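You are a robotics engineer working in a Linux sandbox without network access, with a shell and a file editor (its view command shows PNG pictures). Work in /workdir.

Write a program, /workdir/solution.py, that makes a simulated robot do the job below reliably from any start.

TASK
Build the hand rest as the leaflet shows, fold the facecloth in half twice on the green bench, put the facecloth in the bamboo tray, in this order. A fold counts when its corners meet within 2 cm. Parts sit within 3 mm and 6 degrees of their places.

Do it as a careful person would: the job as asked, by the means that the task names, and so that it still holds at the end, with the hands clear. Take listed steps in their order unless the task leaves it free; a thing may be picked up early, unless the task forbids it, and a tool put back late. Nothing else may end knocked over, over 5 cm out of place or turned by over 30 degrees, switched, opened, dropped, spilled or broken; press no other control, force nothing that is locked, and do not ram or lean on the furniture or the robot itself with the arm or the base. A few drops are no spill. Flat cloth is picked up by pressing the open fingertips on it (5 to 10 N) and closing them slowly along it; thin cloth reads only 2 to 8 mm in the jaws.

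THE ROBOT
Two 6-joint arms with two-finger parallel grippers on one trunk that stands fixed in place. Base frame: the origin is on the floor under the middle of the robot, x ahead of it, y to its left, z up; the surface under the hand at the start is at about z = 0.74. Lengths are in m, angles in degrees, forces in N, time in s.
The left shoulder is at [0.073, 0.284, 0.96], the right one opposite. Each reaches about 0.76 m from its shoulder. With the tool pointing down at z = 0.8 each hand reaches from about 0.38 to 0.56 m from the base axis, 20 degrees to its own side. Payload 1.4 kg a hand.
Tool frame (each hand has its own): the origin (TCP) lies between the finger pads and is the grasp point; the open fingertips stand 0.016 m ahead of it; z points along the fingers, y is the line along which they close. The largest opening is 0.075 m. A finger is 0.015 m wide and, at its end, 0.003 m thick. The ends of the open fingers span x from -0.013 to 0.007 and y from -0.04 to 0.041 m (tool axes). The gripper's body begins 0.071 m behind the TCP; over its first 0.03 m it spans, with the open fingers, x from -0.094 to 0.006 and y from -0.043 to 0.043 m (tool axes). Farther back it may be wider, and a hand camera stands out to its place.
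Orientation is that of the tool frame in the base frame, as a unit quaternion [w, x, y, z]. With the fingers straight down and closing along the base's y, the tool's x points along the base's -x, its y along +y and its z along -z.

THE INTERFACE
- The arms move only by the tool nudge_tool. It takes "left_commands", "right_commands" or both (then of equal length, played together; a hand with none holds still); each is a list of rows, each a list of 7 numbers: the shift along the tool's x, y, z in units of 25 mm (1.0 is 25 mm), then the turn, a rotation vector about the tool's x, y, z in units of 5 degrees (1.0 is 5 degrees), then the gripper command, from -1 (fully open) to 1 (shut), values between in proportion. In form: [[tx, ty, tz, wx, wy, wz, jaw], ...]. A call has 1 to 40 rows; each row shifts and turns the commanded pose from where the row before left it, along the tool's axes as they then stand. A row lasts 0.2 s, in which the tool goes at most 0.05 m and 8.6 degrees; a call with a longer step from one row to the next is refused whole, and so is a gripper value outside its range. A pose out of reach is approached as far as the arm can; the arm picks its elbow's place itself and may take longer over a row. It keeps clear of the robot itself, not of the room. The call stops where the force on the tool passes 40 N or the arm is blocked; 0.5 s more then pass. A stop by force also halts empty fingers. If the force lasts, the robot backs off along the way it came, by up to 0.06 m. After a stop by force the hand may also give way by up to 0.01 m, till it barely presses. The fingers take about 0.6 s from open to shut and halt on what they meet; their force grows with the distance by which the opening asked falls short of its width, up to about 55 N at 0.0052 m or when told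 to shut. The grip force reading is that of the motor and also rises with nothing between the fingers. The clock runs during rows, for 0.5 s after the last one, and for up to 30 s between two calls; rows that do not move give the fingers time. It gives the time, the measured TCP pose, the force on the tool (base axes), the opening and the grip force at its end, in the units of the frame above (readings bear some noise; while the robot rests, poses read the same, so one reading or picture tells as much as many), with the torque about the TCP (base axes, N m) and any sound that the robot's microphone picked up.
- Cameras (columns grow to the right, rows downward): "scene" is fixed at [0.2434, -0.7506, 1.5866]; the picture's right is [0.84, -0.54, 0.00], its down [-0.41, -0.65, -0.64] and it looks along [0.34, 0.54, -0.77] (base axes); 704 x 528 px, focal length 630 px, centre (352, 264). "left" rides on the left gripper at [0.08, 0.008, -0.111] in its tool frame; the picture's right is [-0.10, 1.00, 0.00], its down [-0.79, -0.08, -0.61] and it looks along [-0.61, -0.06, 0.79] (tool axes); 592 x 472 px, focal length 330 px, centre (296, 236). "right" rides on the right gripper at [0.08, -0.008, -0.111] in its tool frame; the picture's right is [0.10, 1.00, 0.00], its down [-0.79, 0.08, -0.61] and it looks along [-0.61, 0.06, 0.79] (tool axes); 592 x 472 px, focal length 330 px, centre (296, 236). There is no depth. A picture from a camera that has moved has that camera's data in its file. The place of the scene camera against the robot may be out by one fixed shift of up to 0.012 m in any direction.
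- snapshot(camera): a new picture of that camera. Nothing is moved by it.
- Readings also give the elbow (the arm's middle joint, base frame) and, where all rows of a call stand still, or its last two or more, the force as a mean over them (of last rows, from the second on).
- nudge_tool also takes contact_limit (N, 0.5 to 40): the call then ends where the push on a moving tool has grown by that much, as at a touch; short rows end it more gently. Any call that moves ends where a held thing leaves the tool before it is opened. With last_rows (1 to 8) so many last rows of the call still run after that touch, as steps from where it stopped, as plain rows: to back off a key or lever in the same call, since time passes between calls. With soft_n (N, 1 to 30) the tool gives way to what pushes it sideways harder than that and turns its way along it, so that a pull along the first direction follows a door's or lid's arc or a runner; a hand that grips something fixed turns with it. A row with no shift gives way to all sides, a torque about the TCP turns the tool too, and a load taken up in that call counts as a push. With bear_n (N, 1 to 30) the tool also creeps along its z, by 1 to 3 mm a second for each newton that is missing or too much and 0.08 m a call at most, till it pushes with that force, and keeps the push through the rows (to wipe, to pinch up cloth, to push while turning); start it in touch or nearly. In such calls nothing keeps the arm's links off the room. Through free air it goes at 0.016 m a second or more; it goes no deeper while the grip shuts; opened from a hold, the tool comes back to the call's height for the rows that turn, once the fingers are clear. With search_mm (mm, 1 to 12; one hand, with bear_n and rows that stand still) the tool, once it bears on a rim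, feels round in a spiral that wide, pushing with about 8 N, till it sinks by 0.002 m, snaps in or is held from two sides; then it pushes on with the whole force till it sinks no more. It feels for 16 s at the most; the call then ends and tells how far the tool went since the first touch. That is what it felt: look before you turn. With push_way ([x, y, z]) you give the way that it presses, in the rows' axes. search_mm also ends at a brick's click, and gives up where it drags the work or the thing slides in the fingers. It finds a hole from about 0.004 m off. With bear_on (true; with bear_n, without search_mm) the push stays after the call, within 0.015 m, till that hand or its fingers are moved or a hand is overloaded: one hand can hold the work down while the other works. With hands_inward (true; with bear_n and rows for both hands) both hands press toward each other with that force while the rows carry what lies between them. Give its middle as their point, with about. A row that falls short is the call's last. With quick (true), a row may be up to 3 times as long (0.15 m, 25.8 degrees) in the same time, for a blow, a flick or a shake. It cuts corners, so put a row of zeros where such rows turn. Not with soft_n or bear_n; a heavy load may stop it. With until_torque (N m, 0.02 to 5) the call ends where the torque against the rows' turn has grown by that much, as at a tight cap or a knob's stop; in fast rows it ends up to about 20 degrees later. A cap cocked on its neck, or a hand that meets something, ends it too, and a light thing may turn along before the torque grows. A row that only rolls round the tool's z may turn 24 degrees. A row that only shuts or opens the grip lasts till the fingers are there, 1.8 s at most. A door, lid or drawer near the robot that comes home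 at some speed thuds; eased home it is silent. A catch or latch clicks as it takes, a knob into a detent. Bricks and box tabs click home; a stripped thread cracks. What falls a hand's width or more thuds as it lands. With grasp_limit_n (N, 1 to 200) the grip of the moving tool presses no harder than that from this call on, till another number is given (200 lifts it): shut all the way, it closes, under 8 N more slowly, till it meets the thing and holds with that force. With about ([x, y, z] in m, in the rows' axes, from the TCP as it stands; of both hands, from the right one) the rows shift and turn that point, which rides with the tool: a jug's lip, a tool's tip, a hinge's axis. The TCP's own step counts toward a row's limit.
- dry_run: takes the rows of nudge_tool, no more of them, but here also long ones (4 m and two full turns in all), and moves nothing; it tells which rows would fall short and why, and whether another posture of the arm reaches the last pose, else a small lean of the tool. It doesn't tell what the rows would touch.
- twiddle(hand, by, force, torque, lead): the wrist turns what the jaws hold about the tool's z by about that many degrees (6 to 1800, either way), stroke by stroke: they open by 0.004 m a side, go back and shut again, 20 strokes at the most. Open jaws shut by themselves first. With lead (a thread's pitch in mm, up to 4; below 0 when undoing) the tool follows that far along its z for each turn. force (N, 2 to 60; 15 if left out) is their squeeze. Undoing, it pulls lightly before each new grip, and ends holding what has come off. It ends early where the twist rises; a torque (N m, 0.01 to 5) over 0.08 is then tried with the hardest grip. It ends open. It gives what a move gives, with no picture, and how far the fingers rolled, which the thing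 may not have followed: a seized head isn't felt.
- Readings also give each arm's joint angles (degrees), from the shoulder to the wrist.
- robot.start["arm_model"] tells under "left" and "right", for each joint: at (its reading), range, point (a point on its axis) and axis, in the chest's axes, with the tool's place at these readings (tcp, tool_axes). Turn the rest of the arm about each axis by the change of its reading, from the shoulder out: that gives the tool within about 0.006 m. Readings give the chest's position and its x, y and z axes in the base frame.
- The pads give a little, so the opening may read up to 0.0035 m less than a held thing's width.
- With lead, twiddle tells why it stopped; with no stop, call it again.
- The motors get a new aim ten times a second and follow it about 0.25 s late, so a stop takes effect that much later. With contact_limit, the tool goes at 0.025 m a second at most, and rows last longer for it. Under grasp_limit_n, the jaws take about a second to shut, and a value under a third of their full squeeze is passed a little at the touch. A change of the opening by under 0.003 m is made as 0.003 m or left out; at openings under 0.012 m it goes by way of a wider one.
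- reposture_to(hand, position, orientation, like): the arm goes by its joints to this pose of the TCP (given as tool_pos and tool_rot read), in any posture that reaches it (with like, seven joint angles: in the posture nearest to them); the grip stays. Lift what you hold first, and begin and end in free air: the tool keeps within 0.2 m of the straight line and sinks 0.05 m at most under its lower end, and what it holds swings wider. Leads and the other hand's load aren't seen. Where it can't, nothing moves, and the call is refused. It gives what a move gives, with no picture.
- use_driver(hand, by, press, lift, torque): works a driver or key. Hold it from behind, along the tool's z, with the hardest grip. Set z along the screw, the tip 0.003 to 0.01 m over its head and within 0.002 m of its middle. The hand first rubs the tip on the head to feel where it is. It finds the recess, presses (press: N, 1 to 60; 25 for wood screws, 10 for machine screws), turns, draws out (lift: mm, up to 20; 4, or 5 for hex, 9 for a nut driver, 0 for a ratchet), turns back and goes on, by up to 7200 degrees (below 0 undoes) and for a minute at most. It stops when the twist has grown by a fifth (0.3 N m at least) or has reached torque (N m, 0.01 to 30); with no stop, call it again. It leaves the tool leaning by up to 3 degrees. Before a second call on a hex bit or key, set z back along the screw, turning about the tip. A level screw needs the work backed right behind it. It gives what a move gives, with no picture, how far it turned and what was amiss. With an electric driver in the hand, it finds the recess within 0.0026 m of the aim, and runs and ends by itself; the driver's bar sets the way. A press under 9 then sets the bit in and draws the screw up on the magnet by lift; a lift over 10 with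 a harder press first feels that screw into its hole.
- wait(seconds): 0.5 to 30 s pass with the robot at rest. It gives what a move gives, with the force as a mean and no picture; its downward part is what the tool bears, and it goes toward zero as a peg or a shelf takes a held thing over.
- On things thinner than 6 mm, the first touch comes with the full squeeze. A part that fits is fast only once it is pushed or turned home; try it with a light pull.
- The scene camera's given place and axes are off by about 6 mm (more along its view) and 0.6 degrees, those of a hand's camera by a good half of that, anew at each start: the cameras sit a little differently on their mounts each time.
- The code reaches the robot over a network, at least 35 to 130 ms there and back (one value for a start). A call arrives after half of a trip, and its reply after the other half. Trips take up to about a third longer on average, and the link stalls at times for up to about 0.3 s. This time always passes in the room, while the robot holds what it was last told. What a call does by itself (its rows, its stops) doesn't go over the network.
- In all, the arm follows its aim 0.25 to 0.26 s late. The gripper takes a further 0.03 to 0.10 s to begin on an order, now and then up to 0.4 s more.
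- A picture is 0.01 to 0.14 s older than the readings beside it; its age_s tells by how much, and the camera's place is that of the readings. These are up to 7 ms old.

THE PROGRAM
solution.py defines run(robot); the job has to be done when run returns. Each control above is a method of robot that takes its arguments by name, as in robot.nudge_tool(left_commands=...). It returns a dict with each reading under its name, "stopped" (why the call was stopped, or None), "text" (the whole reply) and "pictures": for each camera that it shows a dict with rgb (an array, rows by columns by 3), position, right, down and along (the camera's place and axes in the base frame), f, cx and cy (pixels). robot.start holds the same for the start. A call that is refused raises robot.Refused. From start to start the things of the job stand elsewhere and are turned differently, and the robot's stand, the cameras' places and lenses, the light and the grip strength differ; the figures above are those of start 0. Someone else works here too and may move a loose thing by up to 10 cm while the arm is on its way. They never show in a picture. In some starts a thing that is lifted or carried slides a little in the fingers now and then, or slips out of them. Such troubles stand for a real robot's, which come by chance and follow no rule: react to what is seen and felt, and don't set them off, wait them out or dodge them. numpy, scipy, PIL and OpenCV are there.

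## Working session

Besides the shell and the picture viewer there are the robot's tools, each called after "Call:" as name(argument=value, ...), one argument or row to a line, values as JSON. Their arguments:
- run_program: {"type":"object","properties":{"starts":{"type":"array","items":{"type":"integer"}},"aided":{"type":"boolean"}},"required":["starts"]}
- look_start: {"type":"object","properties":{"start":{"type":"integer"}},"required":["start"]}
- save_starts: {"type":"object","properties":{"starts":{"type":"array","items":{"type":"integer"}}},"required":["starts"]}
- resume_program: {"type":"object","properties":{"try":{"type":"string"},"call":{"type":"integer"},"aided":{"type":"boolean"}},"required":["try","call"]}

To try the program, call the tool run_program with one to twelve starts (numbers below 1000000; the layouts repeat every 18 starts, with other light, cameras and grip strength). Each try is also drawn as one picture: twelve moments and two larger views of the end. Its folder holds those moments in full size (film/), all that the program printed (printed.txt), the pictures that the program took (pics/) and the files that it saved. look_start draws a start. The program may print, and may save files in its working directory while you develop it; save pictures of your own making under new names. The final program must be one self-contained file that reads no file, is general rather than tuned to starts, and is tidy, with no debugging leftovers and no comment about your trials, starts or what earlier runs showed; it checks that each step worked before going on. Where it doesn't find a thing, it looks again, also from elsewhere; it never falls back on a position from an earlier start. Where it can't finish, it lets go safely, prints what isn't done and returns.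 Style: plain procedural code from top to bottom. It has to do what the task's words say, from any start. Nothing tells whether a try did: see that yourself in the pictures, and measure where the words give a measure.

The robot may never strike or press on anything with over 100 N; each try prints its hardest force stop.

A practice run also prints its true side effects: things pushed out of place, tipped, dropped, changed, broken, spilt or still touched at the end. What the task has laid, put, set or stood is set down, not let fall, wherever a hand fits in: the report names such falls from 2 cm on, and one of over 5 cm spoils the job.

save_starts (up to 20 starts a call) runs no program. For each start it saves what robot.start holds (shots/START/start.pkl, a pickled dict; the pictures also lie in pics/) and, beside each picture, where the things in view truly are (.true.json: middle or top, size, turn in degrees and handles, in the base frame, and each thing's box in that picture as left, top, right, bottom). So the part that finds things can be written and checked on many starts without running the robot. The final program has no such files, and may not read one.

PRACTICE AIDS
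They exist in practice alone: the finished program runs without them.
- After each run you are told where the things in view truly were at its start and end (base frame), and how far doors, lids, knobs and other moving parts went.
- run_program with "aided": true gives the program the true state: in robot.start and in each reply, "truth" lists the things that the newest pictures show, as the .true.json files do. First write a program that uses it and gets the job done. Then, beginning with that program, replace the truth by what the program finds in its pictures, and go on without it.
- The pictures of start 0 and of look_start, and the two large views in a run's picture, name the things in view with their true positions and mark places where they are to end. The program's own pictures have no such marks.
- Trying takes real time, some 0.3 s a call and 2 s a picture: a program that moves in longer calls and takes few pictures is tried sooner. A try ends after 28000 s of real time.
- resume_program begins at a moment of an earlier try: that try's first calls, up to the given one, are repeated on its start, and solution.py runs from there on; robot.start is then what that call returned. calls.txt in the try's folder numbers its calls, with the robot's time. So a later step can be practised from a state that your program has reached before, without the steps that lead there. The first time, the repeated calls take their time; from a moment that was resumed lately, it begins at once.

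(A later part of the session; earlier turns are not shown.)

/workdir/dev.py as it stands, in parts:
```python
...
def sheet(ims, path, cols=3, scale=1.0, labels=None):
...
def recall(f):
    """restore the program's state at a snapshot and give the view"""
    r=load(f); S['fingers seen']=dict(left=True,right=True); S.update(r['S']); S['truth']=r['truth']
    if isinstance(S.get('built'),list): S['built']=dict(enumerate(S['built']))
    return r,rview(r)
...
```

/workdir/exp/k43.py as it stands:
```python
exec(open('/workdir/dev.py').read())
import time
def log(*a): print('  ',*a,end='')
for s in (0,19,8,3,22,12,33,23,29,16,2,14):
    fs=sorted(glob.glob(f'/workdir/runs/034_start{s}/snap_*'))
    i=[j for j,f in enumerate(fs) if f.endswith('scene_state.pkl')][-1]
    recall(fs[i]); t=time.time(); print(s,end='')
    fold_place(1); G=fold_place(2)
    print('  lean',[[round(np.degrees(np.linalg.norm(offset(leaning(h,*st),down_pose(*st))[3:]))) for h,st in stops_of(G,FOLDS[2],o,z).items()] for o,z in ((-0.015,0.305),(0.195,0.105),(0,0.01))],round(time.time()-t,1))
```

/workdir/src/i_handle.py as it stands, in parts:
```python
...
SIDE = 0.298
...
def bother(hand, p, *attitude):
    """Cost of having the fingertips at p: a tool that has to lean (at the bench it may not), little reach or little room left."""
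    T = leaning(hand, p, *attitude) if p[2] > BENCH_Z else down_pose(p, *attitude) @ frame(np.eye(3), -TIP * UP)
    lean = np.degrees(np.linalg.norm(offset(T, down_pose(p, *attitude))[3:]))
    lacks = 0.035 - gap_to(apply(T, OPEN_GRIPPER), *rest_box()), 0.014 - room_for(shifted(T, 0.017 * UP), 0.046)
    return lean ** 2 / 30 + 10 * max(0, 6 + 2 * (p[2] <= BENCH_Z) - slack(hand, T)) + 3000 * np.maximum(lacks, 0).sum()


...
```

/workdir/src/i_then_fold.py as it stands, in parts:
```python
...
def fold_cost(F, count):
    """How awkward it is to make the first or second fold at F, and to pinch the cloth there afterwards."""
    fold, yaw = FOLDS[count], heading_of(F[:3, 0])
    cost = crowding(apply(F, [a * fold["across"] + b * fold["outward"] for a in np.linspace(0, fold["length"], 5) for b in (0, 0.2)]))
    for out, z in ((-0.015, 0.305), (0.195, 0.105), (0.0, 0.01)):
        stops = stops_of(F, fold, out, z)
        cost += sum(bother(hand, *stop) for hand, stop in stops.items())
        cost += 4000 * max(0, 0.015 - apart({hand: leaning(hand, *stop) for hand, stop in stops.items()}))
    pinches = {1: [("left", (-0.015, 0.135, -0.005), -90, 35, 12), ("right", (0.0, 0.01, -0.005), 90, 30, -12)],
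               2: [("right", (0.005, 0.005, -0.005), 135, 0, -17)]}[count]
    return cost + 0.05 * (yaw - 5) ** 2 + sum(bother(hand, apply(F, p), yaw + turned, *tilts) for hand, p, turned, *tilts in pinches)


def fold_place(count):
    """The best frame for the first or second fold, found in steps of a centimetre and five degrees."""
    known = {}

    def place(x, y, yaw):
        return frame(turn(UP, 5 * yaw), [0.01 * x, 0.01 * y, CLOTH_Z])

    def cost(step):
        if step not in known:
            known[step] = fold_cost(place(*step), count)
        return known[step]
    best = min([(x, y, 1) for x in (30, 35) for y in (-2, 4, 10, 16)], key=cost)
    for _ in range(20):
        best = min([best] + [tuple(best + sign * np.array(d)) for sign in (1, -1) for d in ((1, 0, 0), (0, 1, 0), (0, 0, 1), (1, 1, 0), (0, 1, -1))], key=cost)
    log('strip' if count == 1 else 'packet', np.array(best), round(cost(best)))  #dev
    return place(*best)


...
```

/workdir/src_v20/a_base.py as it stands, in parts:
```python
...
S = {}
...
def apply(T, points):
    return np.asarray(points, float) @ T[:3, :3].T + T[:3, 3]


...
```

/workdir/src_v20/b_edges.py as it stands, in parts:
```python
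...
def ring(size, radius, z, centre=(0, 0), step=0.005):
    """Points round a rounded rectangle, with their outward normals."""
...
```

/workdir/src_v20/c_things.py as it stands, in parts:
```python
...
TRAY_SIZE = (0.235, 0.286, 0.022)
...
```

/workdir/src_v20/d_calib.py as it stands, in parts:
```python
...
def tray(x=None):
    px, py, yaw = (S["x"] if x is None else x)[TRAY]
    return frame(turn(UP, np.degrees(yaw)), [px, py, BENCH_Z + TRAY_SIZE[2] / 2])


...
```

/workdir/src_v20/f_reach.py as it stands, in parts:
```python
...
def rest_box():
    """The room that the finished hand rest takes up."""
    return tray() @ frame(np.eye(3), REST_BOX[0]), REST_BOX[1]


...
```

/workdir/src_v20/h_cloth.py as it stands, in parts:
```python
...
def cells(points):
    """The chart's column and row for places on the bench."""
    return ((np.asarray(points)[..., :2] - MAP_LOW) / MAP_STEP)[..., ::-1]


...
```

```bash
cd /workdir; python3 - <<'E'
p='src/i_then_fold.py'; s=open(p).read()
s=s.replace('''[("left", (-0.015, 0.135, -0.005), -90, 35, 12), ("right", (0.0, 0.01, -0.005), 90, 30, -12)]''','''[("left", (-0.005, 0.13, -0.005), -90, 35, 12), ("right", (0.0, 0.01, -0.005), 90, 30, -12)]''')
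s=s.replace("+ sum(bother(hand, apply(F, p), yaw + turned, *tilts) for hand, p, turned, *tilts in pinches)","+ 2 * sum(bother(hand, apply(F, p), yaw + turned, *tilts) for hand, p, turned, *tilts in pinches)")
s=s.replace("for x in (30, 35) for y in (-2, 4, 10, 16)]","for x in (30, 33) for y in (-2, 4, 10, 16)]")
open(p,'w').write(s)
E
python3 exp/k43.py; cat > exp/k45.py <<'E'
exec(open('/workdir/dev.py').read())
ims=[];L=[]
for s in (29,19,22,33,3,16):
    fs=sorted(glob.glob(f'/workdir/runs/034_start{s}/snap_*'))
    i=[j for j,f in enumerate(fs) if f.endswith('scene_state.pkl')][-1]
    r,v=recall(fs[i]); im=np.array([[0,0,0],[120,120,120],[40,160,90],[220,90,140]],np.uint8)[S['bench']]
    im[S['distance']==0]=(255,60,0)
    F=fold_place(1);G=fold_place(2)
    for P,c in ((apply(F,[[0,0,0],[SIDE,0,0],[SIDE,.15,0],[0,.15,0]]),(255,255,0)),(apply(G,[[0,0,0],[.15,0,0],[.15,.15,0],[0,.15,0]]),(0,255,255)),(apply(tray(),ring(TRAY_SIZE[:2],0.01,0)[0]),(255,255,255)),(apply(rest_box()[0],ring(rest_box()[1][:2],0.01,0)[0]),(0,0,255))):
        cv2.polylines(im,[cells(P).round().astype(np.int32)],True,c,1)
    ims.append(np.ascontiguousarray(im[::-1,::-1][40:360,120:]));L.append(s)
sheet(ims,'/workdir/pics/a.png',3,1.0,L)
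E
rm -f pics/a.png; python3 exp/k45.py
```

```text
0   strip [29 -3  1] 117   packet [30 -2  1] 25  lean [[0, 0], [0, 0], [0, 0]] 0.8
19   strip [30 15  1] 129   packet [33 13  2] 56  lean [[16, 8], [0, 24], [0, 0]] 1.3
8   strip [30 15  1] 130   packet [30  3  1] 25  lean [[0, 0], [0, 2], [0, 0]] 0.9
3   strip [30 15  1] 129   packet [30 -2  1] 25  lean [[0, 0], [0, 0], [0, 0]] 0.9
22   strip [30 16  1] 135   packet [30  9  1] 33  lean [[12, 0], [0, 10], [0, 0]] 0.8
12   strip [32  4  1] 133   packet [32 -3  1] 25  lean [[0, 0], [0, 0], [0, 0]] 1.0
33   strip [30 15  1] 128   packet [30 -2  1] 25  lean [[0, 0], [0, 0], [0, 0]] 0.9
23   strip [30 17  1] 142   packet [30  3  1] 25  lean [[0, 0], [0, 2], [0, 0]] 1.0
29   strip [29 17  1] 208   packet [33  3  1] 27  lean [[0, 0], [0, 8], [0, 0]] 1.1
16   strip [30 -2  1] 124   packet [30 -2  1] 25  lean [[0, 0], [0, 0], [0, 0]] 0.7
2   strip [32  3  1] 130   packet [31  3  1] 25  lean [[0, 0], [0, 4], [0, 0]] 1.1
14   strip [30 -2  1] 129   packet [30 -2  1] 25  lean [[0, 0], [0, 0], [0, 0]] 0.7
```

View /workdir/pics/a.png

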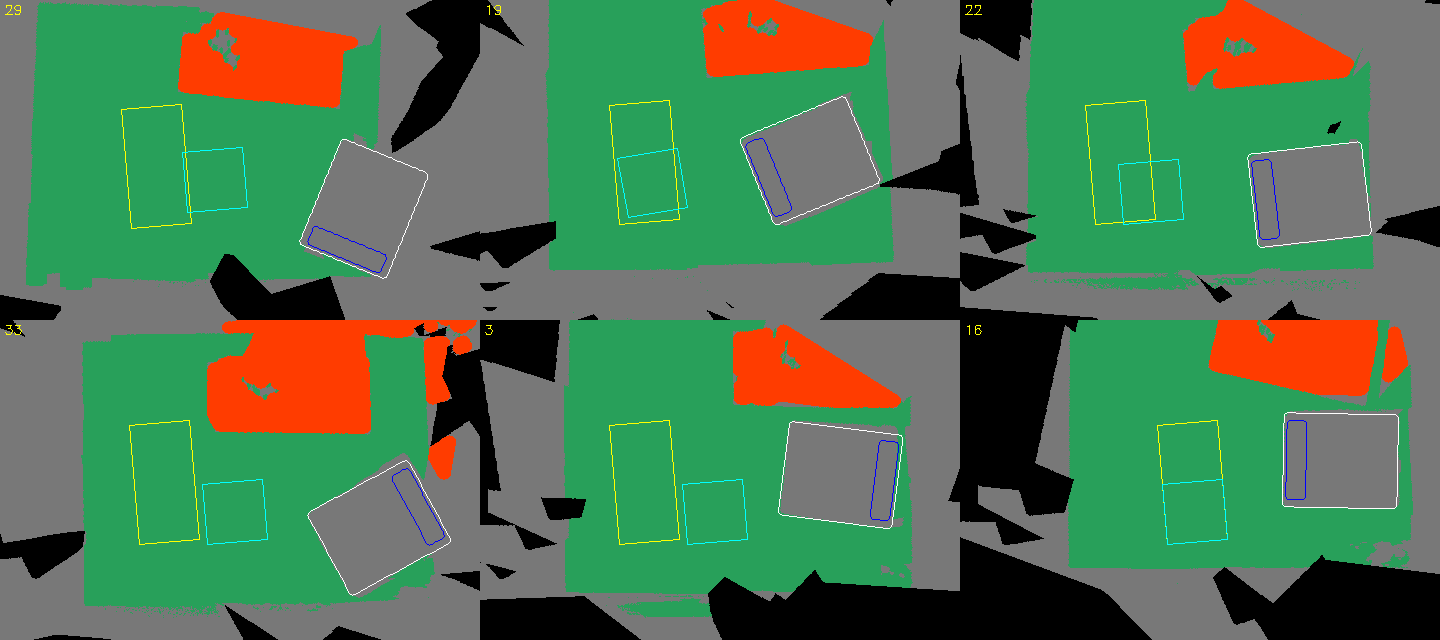

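```bash
cd /workdir; cat src/g_build.py
```

```text
# ---------------------------------------------------------------- the hand rest

GRIP_HEIGHT = dict(leg=0.010, bridge=0.0025, cushion=0.0045)
BRIDGE = 2


def locate_tray(hand, guesses, load=None):
    """Look where the tray is thought to be, and round about, till all of it is seen; calibrate the hand on it."""
    spots = list(guesses) + [np.array([x, y * np.sign(S["arm"][hand]["base"][1]), BENCH_Z])
                             for x, y in ((0.42, 0.3), (0.42, 0.05), (0.35, 0.5), (0.55, 0.2))]
    for _ in range(8):
        if not spots:
            break
        travel(hand, vantage(hand, spots.pop(0), 0.40), load, MAX_OPENING if load is None else None)
        view = look(hand)
        fit = search_tray(view)
        log('locate', hand, fit['share'], fit['count'], fit['T'][:3, 3])  #dev
        if fit["share"] > 0.78 and fit["count"] > (250 if S["built"] else 330):
            moved = offset(tray(), fit["T"])
            if not S["bamboo"] or hand in S["bamboo"] or np.linalg.norm(moved[:2]) > 0.06 or abs(moved[5]) > 0.2:
                loosen(TRAY, np.eye(3), 0.0)
                S["x"][TRAY] = [*fit["T"][:2, 3], np.radians(heading_of(fit["T"][:3, 0]))]
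            if see_tray(view, part_boxes(), fit["T"])["good"]:
                if hand not in S["bamboo"]:
                    note_bamboo(view)
                if hand in S["bamboo"]:
                    return view
        if fit["share"] > 0.7 and len(guesses) < 4:
            guesses = [*guesses, fit["T"][:3, 3]]
            spots.insert(0, fit["T"][:3, 3] + 0.03 * way(120 * len(guesses)))
    raise Unfinished("the tray was not found")


def find_tray(start):
    """First finding of the tray, beginning with what the pictures at the start suggest."""
    views = [hand_view(hand, start["pictures"][hand]) for hand in HANDS] + [view_of(start["pictures"]["scene"])]
    fit = max((search_tray(view) for view in views), key=lambda fit: fit["merit"] + fit["count"] / 3000)
    hand = min(HANDS, key=lambda h: np.linalg.norm(fit["T"][:3, 3] - S["arm"][h]["base"]))
    park(other(hand))
    return locate_tray(hand, [fit["T"][:3, 3]])


def tray_view(hand, more=()):
    """A picture from where the hand is, set right by the tray; None if the tray is not where it was."""
    view = look(hand)
    fit = see_tray(view, part_boxes() + list(more))
    log('  tray', round(fit['share'], 2), fit['count'])  #dev
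    return view if fit["good"] or fit["count"] < 60 else None


def overview(hand, swing=0.0, aside=(0, 0, 0), distance=0.36, more=()):
    if hand in S["bamboo"]:
        travel(hand, vantage(hand, tray()[:3, 3] + aside, distance, swing), width=MAX_OPENING)
        view = tray_view(hand, more)
        if view:
            return view
    return locate_tray(hand, [tray()[:3, 3]])


def note_parts(view):
    """Bring the list of loose parts up to date with a picture."""
    built = [(tray() @ part["T"], SIZE[part["kind"]]) for part in S["built"].values()]
    for kind in SIZE:
        found = [dict(kind=kind, T=inverse(tray()) @ T) for T in find_parts(view, kind, built)]
        missed = [part for part in S["loose"] if part["kind"] == kind and
                  all(np.linalg.norm(part["T"][:3, 3] - new["T"][:3, 3]) > 0.035 for new in found)]
        left = sum(seat[0] == kind for index, seat in enumerate(SEATS) if index not in S["built"])
        S["loose"] = [part for part in S["loose"] if part["kind"] != kind] + (found + missed)[:left]
    log('  loose', [(p['kind'][0], mm(p['T'][:3, 3]).tolist(), round(float(p['T'][2, 2]), 1)) for p in S['loose']])  #dev


def loose_parts(hand, kind):
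    """The known loose parts of this kind; while parts are missing, look for them from several sides."""
    looks = [(30, (0, 0, 0)), (-30, (0, 0, 0)), (35, 0.13 * way(-90)), (-35, 0.13 * way(90)), (0, 0.14 * way(180)), (0, 0.12 * way(0))]
    for count, (swing, aside) in enumerate(looks + [(None, None)]):
        parts = [part for part in S["loose"] if part["kind"] == kind]
        if parts and (count >= 2 or len(S["loose"]) + len(S["built"]) == len(SEATS)):
            return parts
        if swing is None:
            raise Unfinished("no loose %s was found" % kind)
        note_parts(overview(hand, swing, aside))


def seat_pose(index):
    """Where a part is to sit; a cushion's place goes by the bridge as it was last seen."""
    kind, middle, _ = SEATS[index]
    if kind == "cushion" and BRIDGE in S["built"]:
        return tray() @ S["built"][BRIDGE]["T"] @ frame(np.eye(3), np.subtract(middle, SEATS[BRIDGE][1]))
    return tray() @ frame(np.eye(3), middle)


def likes(kind, T):
    """The poses that look the same as T and leave the part's y axis level."""
    if kind != "leg":
        return [T @ frame(turn(UP, yaw), 0) for yaw in (0, 180)]
    axis = T[:3, 2] * np.sign(T[2, 2] or 1)
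    if axis[2] > 0.9:
        return [frame(np.column_stack([np.cross(y, axis), y, axis]), T[:3, 3])
                for y in (unit(np.cross(axis, way(yaw))) for yaw in range(0, 360, 15))]
    return [frame(np.column_stack([np.cross(y, z), y, z]), T[:3, 3])
            for z in (axis, -axis) for y in (unit(np.cross(UP, axis)), unit(np.cross(axis, UP)))]


def grip_on(kind, pitch):
    """The tool's pose in the frame of a part that it holds."""
    T = down_pose([0, 0, GRIP_HEIGHT[kind] + 0.012 * (abs(pitch) > 45)], 0, pitch)
    return shifted(T, 0.002 * T[:3, 0] - (0.008 - 0.002 * (kind == "leg")) * T[:3, 2])


def jaws_for(kind):
    return min(SIZE[kind][1] + 0.022, MAX_OPENING)


def awkwardness(hand, T, width, boxes):
    """Cost of working at a pose: little reach or room left, a leaning tool, little of the tray in view."""
    lean = np.degrees(np.arccos(np.clip(-T[2, 2], -1, 1)))
    if lean > 66:
        return 1e4
    reach = min(slack(hand, T), slack(hand, shifted(T, 0.05 * UP)) + 2)
    if reach < -10:
        return 1e3 - reach
    room = clearance(apply(T, gripper_points(width)), boxes)
    c = apply(inverse(T @ S["mount"][hand]) @ tray(), TRAY_EDGES["p"][::6])
    u, v = (c[:, :2] / np.maximum(c[:, 2:], 0.01)).T
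    seen = ((np.abs(u) < 0.88) & (v > -0.7) & (v < 0.4 * np.abs(u) - 0.1)).mean()
    return 15 * max(0, 9 - reach) + 3e4 * max(0, 0.002 - room) + lean / 2 + 0.05 * abs(joints(hand, T)[0][5]) + 40 * max(0, 0.4 - seen)


def plan_grip(hand, part, index):
    """The grip that best suits both taking the part and seating it: cost, the tool in the part's frame, the part."""
    kind, boxes, plans = part["kind"], obstacles(part), []
    T = tray() @ part["T"]
    for pitch in range(-25, 36, 5) if abs(T[2, 2]) > 0.9 else [-65, -60, -55, -50, 50, 55, 60, 65]:
        grip = grip_on(kind, pitch)
        put = min(awkwardness(hand, G @ grip, SIZE[kind][1] + 0.012, boxes) for G in likes(kind, seat_pose(index)))
        plans += [(put + awkwardness(hand, P @ grip, jaws_for(kind), boxes), inverse(T) @ P @ grip, part) for P in likes(kind, T)]
    return min(plans, key=lambda plan: plan[0])


def follow_part(hand, part):
    """Look at a loose part from near by; False if it is no longer there."""
    view = tray_view(hand)
    if not view:
        return False
    doubt = spread(0.003, 0.003, 0.002, 2, 2, 3) if part.get("perched") else spread(0.004, 0.004, 0.0005, 0.3, 0.3, 3)
    fit = fit_part(view, part["kind"], tray() @ part["T"], doubt, part_boxes(part))
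    log('  part', round(fit['share'], 2), fit['count'], round(fit['colour'], 2), mm(offset(tray() @ part['T'], fit['T'])), off_truth(part['kind'], fit['T']))  #dev
    if fit["good"]:
        part["T"] = inverse(tray()) @ fit["T"]
    return fit["good"]


def forget(part):
    S["loose"] = [known for known in S["loose"] if known is not part]


def holding(hand, kind):
    return SIZE[kind][1] - 0.009 < opening(hand) < SIZE[kind][1] + 0.004


def take_part(hand, part, grip):
    """Pick a part up; gives its pose in the tool's frame, or None if it was gone or is not held."""
    kind = part["kind"]
    goal = lambda height=0.0: shifted(tray() @ part["T"] @ grip, height * UP)
    travel(hand, goal(0.05), width=jaws_for(kind))
    there = follow_part(hand, part)
    if there:
        correct(hand, goal(0.03))
        there = not correct(hand, goal())["stopped"]
        settle(hand, goal(), 0.002)
        there = there and follow_part(hand, part)
    forget(part)
    if there:
        settle(hand, goal(), 0.003)
        held = inverse(here(hand)) @ tray() @ part["T"]
        squared = Rotation.from_rotvec(np.cross(held[:3, :3] @ grip[:3, 1], [0, 1, 0])).as_matrix()
        set_jaws(hand, 0.0, 4)
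        show('closed', hand)  #dev
        if holding(hand, kind):
            return frame(squared @ held[:3, :3], held[:3, 3] * [1, 0, 1])
        set_jaws(hand, jaws_for(kind), 3)
    go(hand, shifted(here(hand), 0.06 * UP), speed=0.1)
    return None


def in_hand(view, kind, held):
    """How the part lies in the fingers, and whether it has slid from where it was held."""
    tool, T = view["tool"], view["tool"] @ held
    edges = edges_of(kind, min(1.0, (opening(view["hand"]) + 0.0013) / SIZE[kind][1]))
    near = fit_edges(view, edges, T, in_axes(held[:3, :3], spread(0.001, 0.001, 0.001, 0.5, 0.7, 0.5)), scales=SCALES[2:])
    far = best_fit(view, edges, T, in_axes(held[:3, :3], spread(0.007, 0.001, 0.007, 0.5, 8, 0.5)), (), 8, 0.95, (-0.5, 0.5, -1, 1))
    worth = [fit["share"] + colour_match(view, kind, fit["T"], []) for fit in (near, far)]
    slid = near["share"] < 0.65 and far["share"] > 0.7 and worth[1] > worth[0] + 0.25
    log('  hand', [(round(f['share'], 2), f['count'], round(w, 2), mm(np.kron(np.eye(2), held[:3, :3]) @ offset(T, f['T']))[[0, 2, 4]].tolist()) for f, w in zip((near, far), worth)], 'SLID' * int(slid), off_truth(kind, (far if slid else near)['T']))  #dev
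    return inverse(tool) @ (far if slid else near)["T"], slid


def see_bridge(view, blockers):
    """Bring the seated bridge's pose up to date, for it has some play on its legs."""
    bridge, seat = S["built"][BRIDGE], seat_pose(BRIDGE)
    fit = best_fit(view, edges_of("bridge"), tray() @ bridge["T"], spread(0.001, 0.001, 0.0005, 0.2, 0.2, 0.4), blockers + part_boxes(bridge))
    log('  bridge', round(fit['share'], 2), fit['count'], mm(offset(seat, fit['T'])), off_truth('bridge', fit['T']))  #dev
    if fit["share"] > 0.6 and fit["count"] > 30 and np.linalg.norm(offset(seat, fit["T"])[:3]) < 0.005:
        bridge["T"] = inverse(tray()) @ fit["T"]


def seat_part(hand, index, held):
    """Carry the part to its place and sink it in."""
    kind, _, depth = SEATS[index]
    if held[2, 2] > 0:
        held = held @ frame(turn([1, 0, 0], 180), 0)
    spin = inverse(seat_pose(index)) @ min(likes(kind, seat_pose(index)), key=lambda G: awkwardness(
        hand, G @ inverse(held), SIZE[kind][1] + 0.012, obstacles()))
    taken = held
    goal = lambda gap: shifted(seat_pose(index) @ spin @ inverse(held), (depth + gap) * UP)
    travel(hand, goal(0.016), apply(held, SURFACE[kind][::3]), speed=0.13)
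    for attempt in range(4):
        for gap in (0.011, 0.007, 0.004):
            if not holding(hand, kind):
                return
            view = tray_view(hand, [(here(hand) @ held, SIZE[kind])])
            if not view:
                view = locate_tray(hand, [tray()[:3, 3]], apply(held, SURFACE[kind][::3]))
                travel(hand, goal(0.016), apply(held, SURFACE[kind][::3]), speed=0.13)
                continue
            held, slid = in_hand(view, kind, taken)
            taken = held if slid else taken
            if kind == "cushion":
                see_bridge(view, [(view["tool"] @ held, SIZE[kind])])
            correct(hand, goal(gap))
        for _ in range(4):
            if np.linalg.norm((here(hand) @ held)[:2, 3] - seat_pose(index)[:2, 3]) > 0.0007:
                correct(hand, goal(0.003))
        log('  over', mm(offset(seat_pose(index) @ spin, here(hand) @ held)))  #dev
        if np.linalg.norm((here(hand) @ held)[:2, 3] - seat_pose(index)[:2, 3]) > 0.004 and attempt < 3:
            continue
        if attempt % 2 == 0:
            move(hand, shifted(S["aim"][hand], -(depth + 0.022) * UP), speed=0.03)
        else:
            play({hand: [S["aim"][hand]] * 5}, bear_n=12, search_mm=4, push_way=list(map(float, -pose(hand)[2, :3])))
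        high = (here(hand) @ held)[2, 3] - seat_pose(index)[2, 3]
        show('pressed', hand); log('  high', round(high * 1000, 1), mm(offset(seat_pose(index) @ spin, here(hand) @ held)))  #dev
        ease_off(hand)
        show('eased', hand)  #dev
        if high < max(0.25 * depth, 0.002) or attempt == 3:
            return
        rise(hand, depth + 0.012 - high)


def misfit(view, index):
    """By how much the part's outline lies off its place in the picture (None if little of it is seen), and its pose."""
    kind, seat = SEATS[index][0], seat_pose(index)
    others = [(shifted(B, -0.0015 * UP), size) for B, size in part_boxes() if np.linalg.norm(B[:3, 3] - seat[:3, 3]) > 0.01]
    others += [(tray() @ frame(np.eye(3), TRAY_BOXES[0][0]), TRAY_BOXES[0][1])]
    fit = fit_part(view, kind, seat, spread(0.003, 0.003, 0.003, 2.5, 2.5, 2), others)
    X, u, across, _ = seen_edges(view, edges_of(kind), fit["T"], others)
    if len(X) < 30:
        return None, fit["T"]
    shift = ((u - project(view, apply(seat @ inverse(fit["T"]), X))) * across).sum(1)
    off = np.percentile(np.abs(shift) * np.linalg.norm(X - view["T"][:3, 3], axis=1) / view["f"], 90)
    log('  sits', index, round(fit['share'], 2), fit['count'], round(fit['colour'], 2), mm(offset(seat, fit['T'])), 'off', round(off * 1000, 1), in_tray(kind))  #dev
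    return off if fit["share"] > 0.6 and (fit["colour"] > 0.2 or fit["share"] > 0.8) else np.inf, fit["T"]


def inspect(hand, indices):
    """Look at these parts from the side of the rest; one that two pictures show out of place counts as loose again."""
    seat = seat_pose(BRIDGE)
    swing = wrap(heading_of(seat[:3, 1]) - heading_of(seat[:3, 3] - S["arm"][hand]["base"]), 180)
    swing = float(np.clip(swing, -45, 45))
    doubted = {index: [] for index in indices}
    for turned in (swing, 0.4 * swing - 25 * np.sign(swing or 1), 0.7 * swing):
        view = overview(hand, turned, 0.8 * (seat[:3, 3] - tray()[:3, 3]), 0.28)
        if max(S["built"]) > BRIDGE:
            see_bridge(view, [])
        for index in list(doubted):
            off, T = misfit(view, index)
            if off is not None:
                doubted[index].append((off, T))
                if off < 0.0017:
                    del doubted[index]
        if all(len(sightings) >= 2 for sightings in doubted.values()):
            break
    for index, sightings in doubted.items():
        if sightings:
            off, T = min(sightings, key=lambda sighting: sighting[0])
            part = S["built"].pop(index)
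            if np.isfinite(off):
                S["loose"].append(dict(part, T=inverse(tray()) @ T, perched=True))
    return view


def build_hand_rest(hand):
    for _ in range(14):
        missing = [index for index in range(len(SEATS)) if index not in S["built"]]
        if not missing:
            return
        index, kind = missing[0], SEATS[missing[0]][0]
        parts = loose_parts(hand, kind)
        parts = [part for part in parts if part.get("perched")] or parts
        cost, grip, part = min((plan_grip(hand, part, index) for part in parts), key=lambda plan: plan[0])
        log('=====', index, kind, hand, round(cost), mm(part['T'][:3, 3]), 'lean', np.degrees(np.arccos(min(1, -grip[2, 2]))).round())  #dev
        if cost > 1000:
            forget(part)
            continue
        held = take_part(hand, part, grip)
        if held is not None:
            seat_part(hand, index, held)
            S["built"][index] = dict(kind=kind, T=inverse(tray()) @ seat_pose(index))
            set_jaws(hand, SIZE[kind][1] + 0.014, 3)
            rise(hand, 0.05)
            loosen(TRAY, np.diag([0.001, 0.001, 0.007]) ** 2)
            inspect(hand, [k for k in S["built"] if SEATS[k][0] == kind])
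        if index not in S["built"] and not any(part.get("perched") for part in S["loose"]):
            note_parts(overview(hand))
    raise Unfinished("the hand rest is not complete")
```

```bash
cd /workdir; cat src/e_find.py; cat src/d_calib.py
```

```text
# ---------------------------------------------------------------- finding the tray and the parts

def tray_guesses(view, count=8, step=0.004):
    """Likely poses of the tray, by sliding its outline over the picture as seen from above."""
    grid, pixels, seen = top_view(view, BENCH_Z + TRAY_SIZE[2], (0.0, -0.85), (0.9, 0.85), step)
    flat = cv2.GaussianBlur(np.log(sample(view["smooth"], pixels)), (0, 0), 0.6)
    gx, gy = np.gradient(flat, axis=(0, 1))
    lines = ((gx + 1j * gy) ** 2).sum(2)
    lines *= ndimage.binary_erosion(seen, iterations=2) / (np.abs(lines) + 0.01)
    green = ramp(flat[..., 1] - flat[..., 0], 0, 0.08) * seen
    layers = [cv2.GaussianBlur(a.astype(np.float32), (0, 0), 1.2) for a in (lines.real, lines.imag, seen, green)]
    upper = TRAY_EDGES["facing"] == 0
    inside = np.array([[x, y, 0] for x in np.linspace(-0.1, 0.1, 7) for y in np.linspace(-0.125, 0.125, 7)])
    found = []
    for yaw in range(0, 360, 4):
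        R = turn(UP, yaw)
        normals = (TRAY_EDGES["n"][upper] @ R.T @ [1, 1j, 0]) ** 2
        sums = []
        for layer, points, weights in zip(layers, [TRAY_EDGES["p"][upper]] * 3 + [inside], (normals.real, normals.imag, 1, 1)):
            kernel = np.zeros((95, 95), np.float32)
            np.add.at(kernel, tuple(np.round((points @ R.T)[:, :2] / step + 47).astype(int).T), weights)
            sums.append(cv2.filter2D(layer, -1, kernel, borderType=cv2.BORDER_CONSTANT))
        score = (sums[0] + sums[1] - 3 * sums[3]) / (sums[2] + 120)
        at = np.unravel_index(score.argmax(), score.shape)
        found.append((score[at], yaw, grid[at] - UP * TRAY_SIZE[2] / 2))
    guesses = []
    for _, yaw, p in sorted(found, key=lambda f: -f[0]):
        if all(abs(wrap(yaw - a)) > 6 or np.linalg.norm(p - b) > 0.015 for a, b in guesses):
            guesses.append((yaw, p))
    return [frame(turn(UP, yaw), p) for yaw, p in guesses[:count]]


def search_tray(view):
    """The best fit of the tray anywhere in a picture whose camera's place is only roughly known."""
    doubt = spread(0.01, 0.01, 0.012, 3.5, 3.5, 3.0)
    fits = [best_fit(view, TRAY_EDGES, guess, doubt, [(guess @ part["T"], np.add(SIZE[part["kind"]], 0.01)) for part in S["built"].values()], 3)
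            for guess in tray_guesses(view)]
    return max(fits, key=lambda fit: fit["merit"])


def tints(pixels):
    """Redness, yellowness and brightness, as logarithms."""
    r, g, b = np.moveaxis(np.log(pixels), -1, 0)
    return np.stack([r - g, g - b, g], -1)


def note_bamboo(view):
    """Keep the colour of the tray's deck, against which the parts' colours are judged."""
    spots = apply(tray(), [[x, y, 0.011] for x in np.linspace(-0.1, 0.1, 21) for y in (0.082, 0.09, 0.13, 0.137)])
    pixels = project(view, spots)
    seen = sample(view["free"], pixels, nearest=True) > 0
    for B, size in part_boxes():
        seen &= ~behind(view, spots, B, size)
    if seen.sum() > 20:
        S["bamboo"][view["hand"]] = np.median(tints(sample(view["smooth"], pixels[seen])), axis=0)


def likeness(view, kind):
    """How much each pixel has the colour of this kind of part, from 0 to 1."""
    if kind not in view:
        red, yellow, light = np.moveaxis(tints(view["smooth"]) - S["bamboo"][view["hand"]], -1, 0)
        brown = red - 0.65 * yellow
        view[kind] = dict(
            leg=ramp(yellow, 0.10, 0.25),
            bridge=ramp(brown, 0.07, 0.14) * ramp(brown, 0.5, 0.4) * ramp(light, 0.2, -0.1),
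            cushion=ramp(yellow, -0.10, -0.20) * ramp(red, -0.34, -0.28) * ramp(brown, 0.22, 0.14) * ramp(light, -1.0, -0.6),
        )[kind].astype(np.float32)
    return view[kind]


def colour_match(view, kind, T, blockers):
    """By how much the part's colour is stronger within its outline than round it; 0 if little of it is in view."""
    points = silhouette(SURFACE[kind], apply(inverse(T), view["T"][:3, 3]))
    means = []
    for spots in (np.vstack([points["p"] * 0.4, points["p"] * 0.75]), points["p"] + 0.005 * points["n"]):
        spots = apply(T, spots)
        pixels = project(view, spots)
        seen = sample(view["free"], pixels, nearest=True) > 0
        for B, size in blockers:
            seen &= ~behind(view, spots, B, size)
        if seen.mean() < 0.25:
            return 0.0
        means.append(sample(likeness(view, kind), pixels[seen]).mean())
    return float(means[0] - means[1])


def floor_under(p):
    """Height of what a part rests on here: the tray's well, its rim and deck, or the bench."""
    local = apply(inverse(tray()), p)[:2]
    if (np.abs(local - WELL_MIDDLE) < np.array(WELL_SIZE) / 2).all():
        return tray()[2, 3] + WELL_FLOOR
    return BENCH_Z + TRAY_SIZE[2] * (np.abs(local) < np.array(TRAY_SIZE[:2]) / 2).all()


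def in_axes(R, doubt):
    """A covariance given in outer axes, in the axes of a part that is turned by R."""
    M = np.kron(np.eye(2), R.T)
    return M @ doubt @ M.T


def fit_part(view, kind, T, doubt, blockers):
    """Fit a part near T (doubt in the base's axes); its merit counts both outline and colour."""
    fit = best_fit(view, edges_of(kind), T, in_axes(T[:3, :3], doubt), blockers, 3, 0.92, (0, -0.8, 0.8, -1.6, 1.6))
    fit["colour"] = colour_match(view, kind, fit["T"], blockers)
    fit["good"] = fit["count"] >= 25 and fit["share"] > 0.45 and fit["colour"] > 0.35 and fit["share"] + fit["colour"] > 1.1
    fit["merit"] += fit["colour"]
    return fit


def paint_boxes(image, view, boxes, value):
    for B, size in boxes:
        corners = apply(B, np.array(np.meshgrid(*[(-s / 2, s / 2) for s in size])).reshape(3, -1).T)
        if apply(inverse(view["T"]), corners)[:, 2].min() > 0.02:
            cv2.fillConvexPoly(image, cv2.convexHull(np.clip(project(view, corners), -3000, 3000).astype(np.int32)), value)


def find_parts(view, kind, blockers):
    """All loose parts of this kind in the picture, standing or lying."""
    like = likeness(view, kind) * view["free"]
    paint_boxes(like, view, blockers, 0)
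    votes = (2 * like - 1) * view["free"]
    count, _, stats, middles = cv2.connectedComponentsWithStats(
        cv2.morphologyEx((like > 0.5).astype(np.uint8), cv2.MORPH_OPEN, np.ones((7, 7), np.uint8)))
    found = []
    for k in np.argsort(-stats[1:, 4])[:8] + 1:
        spot = on_plane(view, middles[k], BENCH_Z + 0.02)
        area = stats[k, 4] * (np.linalg.norm(spot - view["T"][:3, 3]) / view["f"]) ** 2
        if np.linalg.norm(spot - tray()[:3, 3]) > 0.33 or spot[0] < 0.17 or not 0.1 < area / (max(SIZE[kind]) * SIZE[kind][1]) < 5:
            continue
        fits = []
        for R0 in (np.eye(3), turn([0, 1, 0] if kind == "leg" else [1, 0, 0], 90)):
            height = np.abs(R0[2]) @ SIZE[kind] / 2
            options = [best_cover(view, votes, kind, turn(UP, yaw) @ R0, height, middles[k])
                       for yaw in (range(0, 180, 10) if kind != "leg" or R0[2, 2] < 0.5 else [0])]
            T = max(options, key=lambda option: option[0])[1]
            fits.append(fit_part(view, kind, T, spread(0.005, 0.005, 0.001, 0.5, 0.5, 6), blockers))
            fits[-1]["merit"] += 0.25 * R0[2, 2]
        found.append(max(fits, key=lambda fit: fit["merit"]))
        found[-1]["merit"] += 0.4 * (floor_under(found[-1]["T"][:3, 3]) > BENCH_Z)
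        log('   cand', kind, [(round(f['share'], 2), round(f['colour'], 2), f['count'], mm(apply(inverse(tray()), f['T'][:3, 3])).tolist()) for f in fits]) if S.get('verbose') else 0  #dev
    kept = []
    for fit in sorted(found, key=lambda fit: -fit["merit"]):
        if fit["good"] and fit["share"] + fit["colour"] > 1.25 and all(np.linalg.norm(fit["T"][:3, 3] - T[:3, 3]) > max(SIZE[kind]) * 0.4 for T in kept):
            kept.append(fit["T"])
    return kept


def best_cover(view, votes, kind, R, height, pixel):
    """Slide a part's outline over the votes near a pixel; gives the votes that it gathers at best, and its pose."""
    def resting(at):
        return frame(R, on_plane(view, at, floor_under(on_plane(view, at, BENCH_Z + 0.015 + height)) + height))
    coloured = SURFACE[kind][(SURFACE[kind] @ R[2] > 0) | (kind != "cushion")]
    hull = cv2.convexHull((project(view, apply(resting(pixel), coloured)) - pixel).astype(np.float32) / 2)
    reach = int(min(np.abs(hull).max(), 150)) + 2
    shape = np.zeros((2 * reach + 1, 2 * reach + 1), np.float32)
    cv2.fillConvexPoly(shape, np.round(hull + reach).astype(np.int32), 1)
    near = np.arange(-int(1.6 * reach), int(1.6 * reach) + 1) * 2.0
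    sums = cv2.matchTemplate(sample(votes, np.stack(np.meshgrid(near, near), -1) + pixel, nearest=True), shape, cv2.TM_CCORR)
    _, most, _, at = cv2.minMaxLoc(sums)
    return most, resting(pixel + near[np.array(at) + reach])


def part_boxes(but=None):
    """Pose and size of each known part that is not in a hand."""
    return [(tray() @ part["T"], SIZE[part["kind"]]) for part in S["loose"] + list(S["built"].values()) if part is not but]


# ---------------------------------------------------------------- where the hands truly are
# A Kalman filter keeps, for each arm, the errors of its joint readings, of its base, of its camera's mount and
# a rest that changes with the posture; and the tray's place. Every picture of the tray improves them.

JOINTS, BASE, MOUNT, REST = slice(0, 6), slice(6, 9), slice(9, 15), slice(15, 21)
ARM = dict(left=slice(0, 21), right=slice(21, 42))
TRAY = slice(42, 45)
REST_DOUBT = spread(0.0015, 0.0015, 0.0015, 0.3, 0.3, 0.3)
FIT_DOUBT = spread(0.0003, 0.0003, 0.0004, 0.12, 0.12, 0.05)


def true_pose(hand, T, x=None):
    """Where the tool is when it reads T."""
    x = (S["x"] if x is None else x)[ARM[hand]]
    T, rest = bent(hand, T, x[JOINTS]), nudge(x[REST])
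    return frame(rest[:3, :3] @ T[:3, :3], T[:3, 3] + x[BASE] + rest[:3, 3])


def reading_for(hand, goal):
    """What the tool reads when it truly is at goal."""
    T = goal
    for _ in range(3):
        T = goal @ inverse(true_pose(hand, T)) @ T
    return T


def here(hand):
    return true_pose(hand, pose(hand))


def mount(hand, x=None):
    return S["mount"][hand] @ nudge((S["x"] if x is None else x)[ARM[hand]][MOUNT])


def tray(x=None):
    px, py, yaw = (S["x"] if x is None else x)[TRAY]
    return frame(turn(UP, np.degrees(yaw)), [px, py, BENCH_Z + TRAY_SIZE[2] / 2])


def loosen(part, doubt, keep=1.0):
    """Let a part of the filter's state fade toward zero and grow less sure."""
    S["x"][part] *= keep
    S["P"][part, :] *= keep
    S["P"][:, part] *= keep
    S["P"][part, part] += doubt


def sensitivity(place, x):
    """How the pose place(x) changes with each entry of the state."""
    T = place(x)
    return np.column_stack([offset(T, place(x + 1e-6 * e)) / 1e-6 for e in np.eye(len(x))])


def learn(view, edges, place, blockers=(), start=None, need=0.6, hop=0.0, tries=10):
    """Fit a shape whose pose in the camera should be place(state); a good fit improves the state."""
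    x, P = S["x"], S["P"]
    H = sensitivity(place, x)
    doubt, T = H @ P @ H.T + FIT_DOUBT, view["T"] @ place(x)
    fit = best_fit(view, edges, T, doubt, blockers, tries, max(0.85, need), hop=hop) if start is None else \
        fit_edges(view, edges, start, doubt, blockers, (2.5, 1.5, 1.0), T)
    fit["good"] = fit["share"] > need and fit["count"] >= 40
    if fit["good"]:
        gain = P @ H.T @ np.linalg.inv(doubt)
        error = offset(T, fit["T"])
        wanted = place(x) @ nudge(H @ gain @ error + offset(T @ nudge(error), fit["T"]))
        S["x"] = x + gain @ error
        S["x"] = S["x"] + gain @ offset(place(S["x"]), wanted)
        S["P"] = P - gain @ (doubt - fit["doubt"]) @ gain.T
    return fit


def start_filter(start):
    arm_doubt = np.concatenate([np.full(6, np.radians(2.3)) ** 2, np.full(3, 0.008) ** 2,
                                np.diag(spread(0.002, 0.002, 0.0035, 0.2, 0.2, 0.2)), np.diag(REST_DOUBT)])
    S["x"], S["P"] = np.zeros(45), np.diag(np.concatenate([arm_doubt, arm_doubt, np.ones(3)]))
    S["mount"] = {hand: inverse(pose(hand)) @ view_of(start["pictures"][hand])["T"] for hand in HANDS}
    S["looked"], S["fingers seen"] = {hand: pose(hand) for hand in HANDS}, {hand: False for hand in HANDS}


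def placed(view):
    """Give a hand's picture the best known place of its camera."""
    view["tool"] = true_pose(view["hand"], view["read"])
    view["T"] = view["tool"] @ mount(view["hand"])
    return view


def hand_view(hand, picture):
    moved = offset(S["looked"][hand], pose(hand))
    keep = np.exp(-np.linalg.norm(moved[:3]) / 0.25 - np.linalg.norm(moved[3:]) / 1.2 - 0.01)
    first = ARM[hand].start
    loosen(slice(first + REST.start, first + REST.stop), (1 - keep ** 2) * REST_DOUBT, keep)
    S["looked"][hand] = pose(hand)
    view = dict(view_of(picture), hand=hand, read=pose(hand))
    if not S["fingers seen"][hand] and opening(hand) > 0.07:
        S["fingers seen"][hand] = learn(dict(view, T=S["mount"][hand]), finger_edges(opening(hand)),
                                        lambda x: inverse(mount(hand, x)), need=0.9)["good"]
    mask_gripper(view, mount(hand), opening(hand))
    return placed(view)


def look(hand):
    return hand_view(hand, S["robot"].snapshot(camera=hand)["pictures"][hand])


def see_tray(view, blockers=(), start=None, need=0.7, tries=10):
    """Fit the tray in a hand's picture and learn from it."""
    hand = view["hand"]
    loosen(TRAY, np.diag([0.0002, 0.0002, 0.001]) ** 2)
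    fit = learn(view, TRAY_EDGES, lambda x: inverse(true_pose(hand, view["read"], x) @ mount(hand, x)) @ tray(x),
                blockers, start, need, 0.007, tries)
    placed(view)
    return fit


def feel_bench(hand, height):
    """Learn from fingertips that bear on something at this height."""
    def tip_height(x):
        return apply(true_pose(hand, pose(hand), x), [0, 0, TIP])[2]
    H = np.array([tip_height(S["x"] + 1e-6 * e) - tip_height(S["x"]) for e in np.eye(len(S["x"]))]) / 1e-6
    gain = S["P"] @ H / (H @ S["P"] @ H + 0.004 ** 2)
    S["x"] = S["x"] + gain * (height - tip_height(S["x"]))
    S["P"] = S["P"] - np.outer(gain, H @ S["P"])
```

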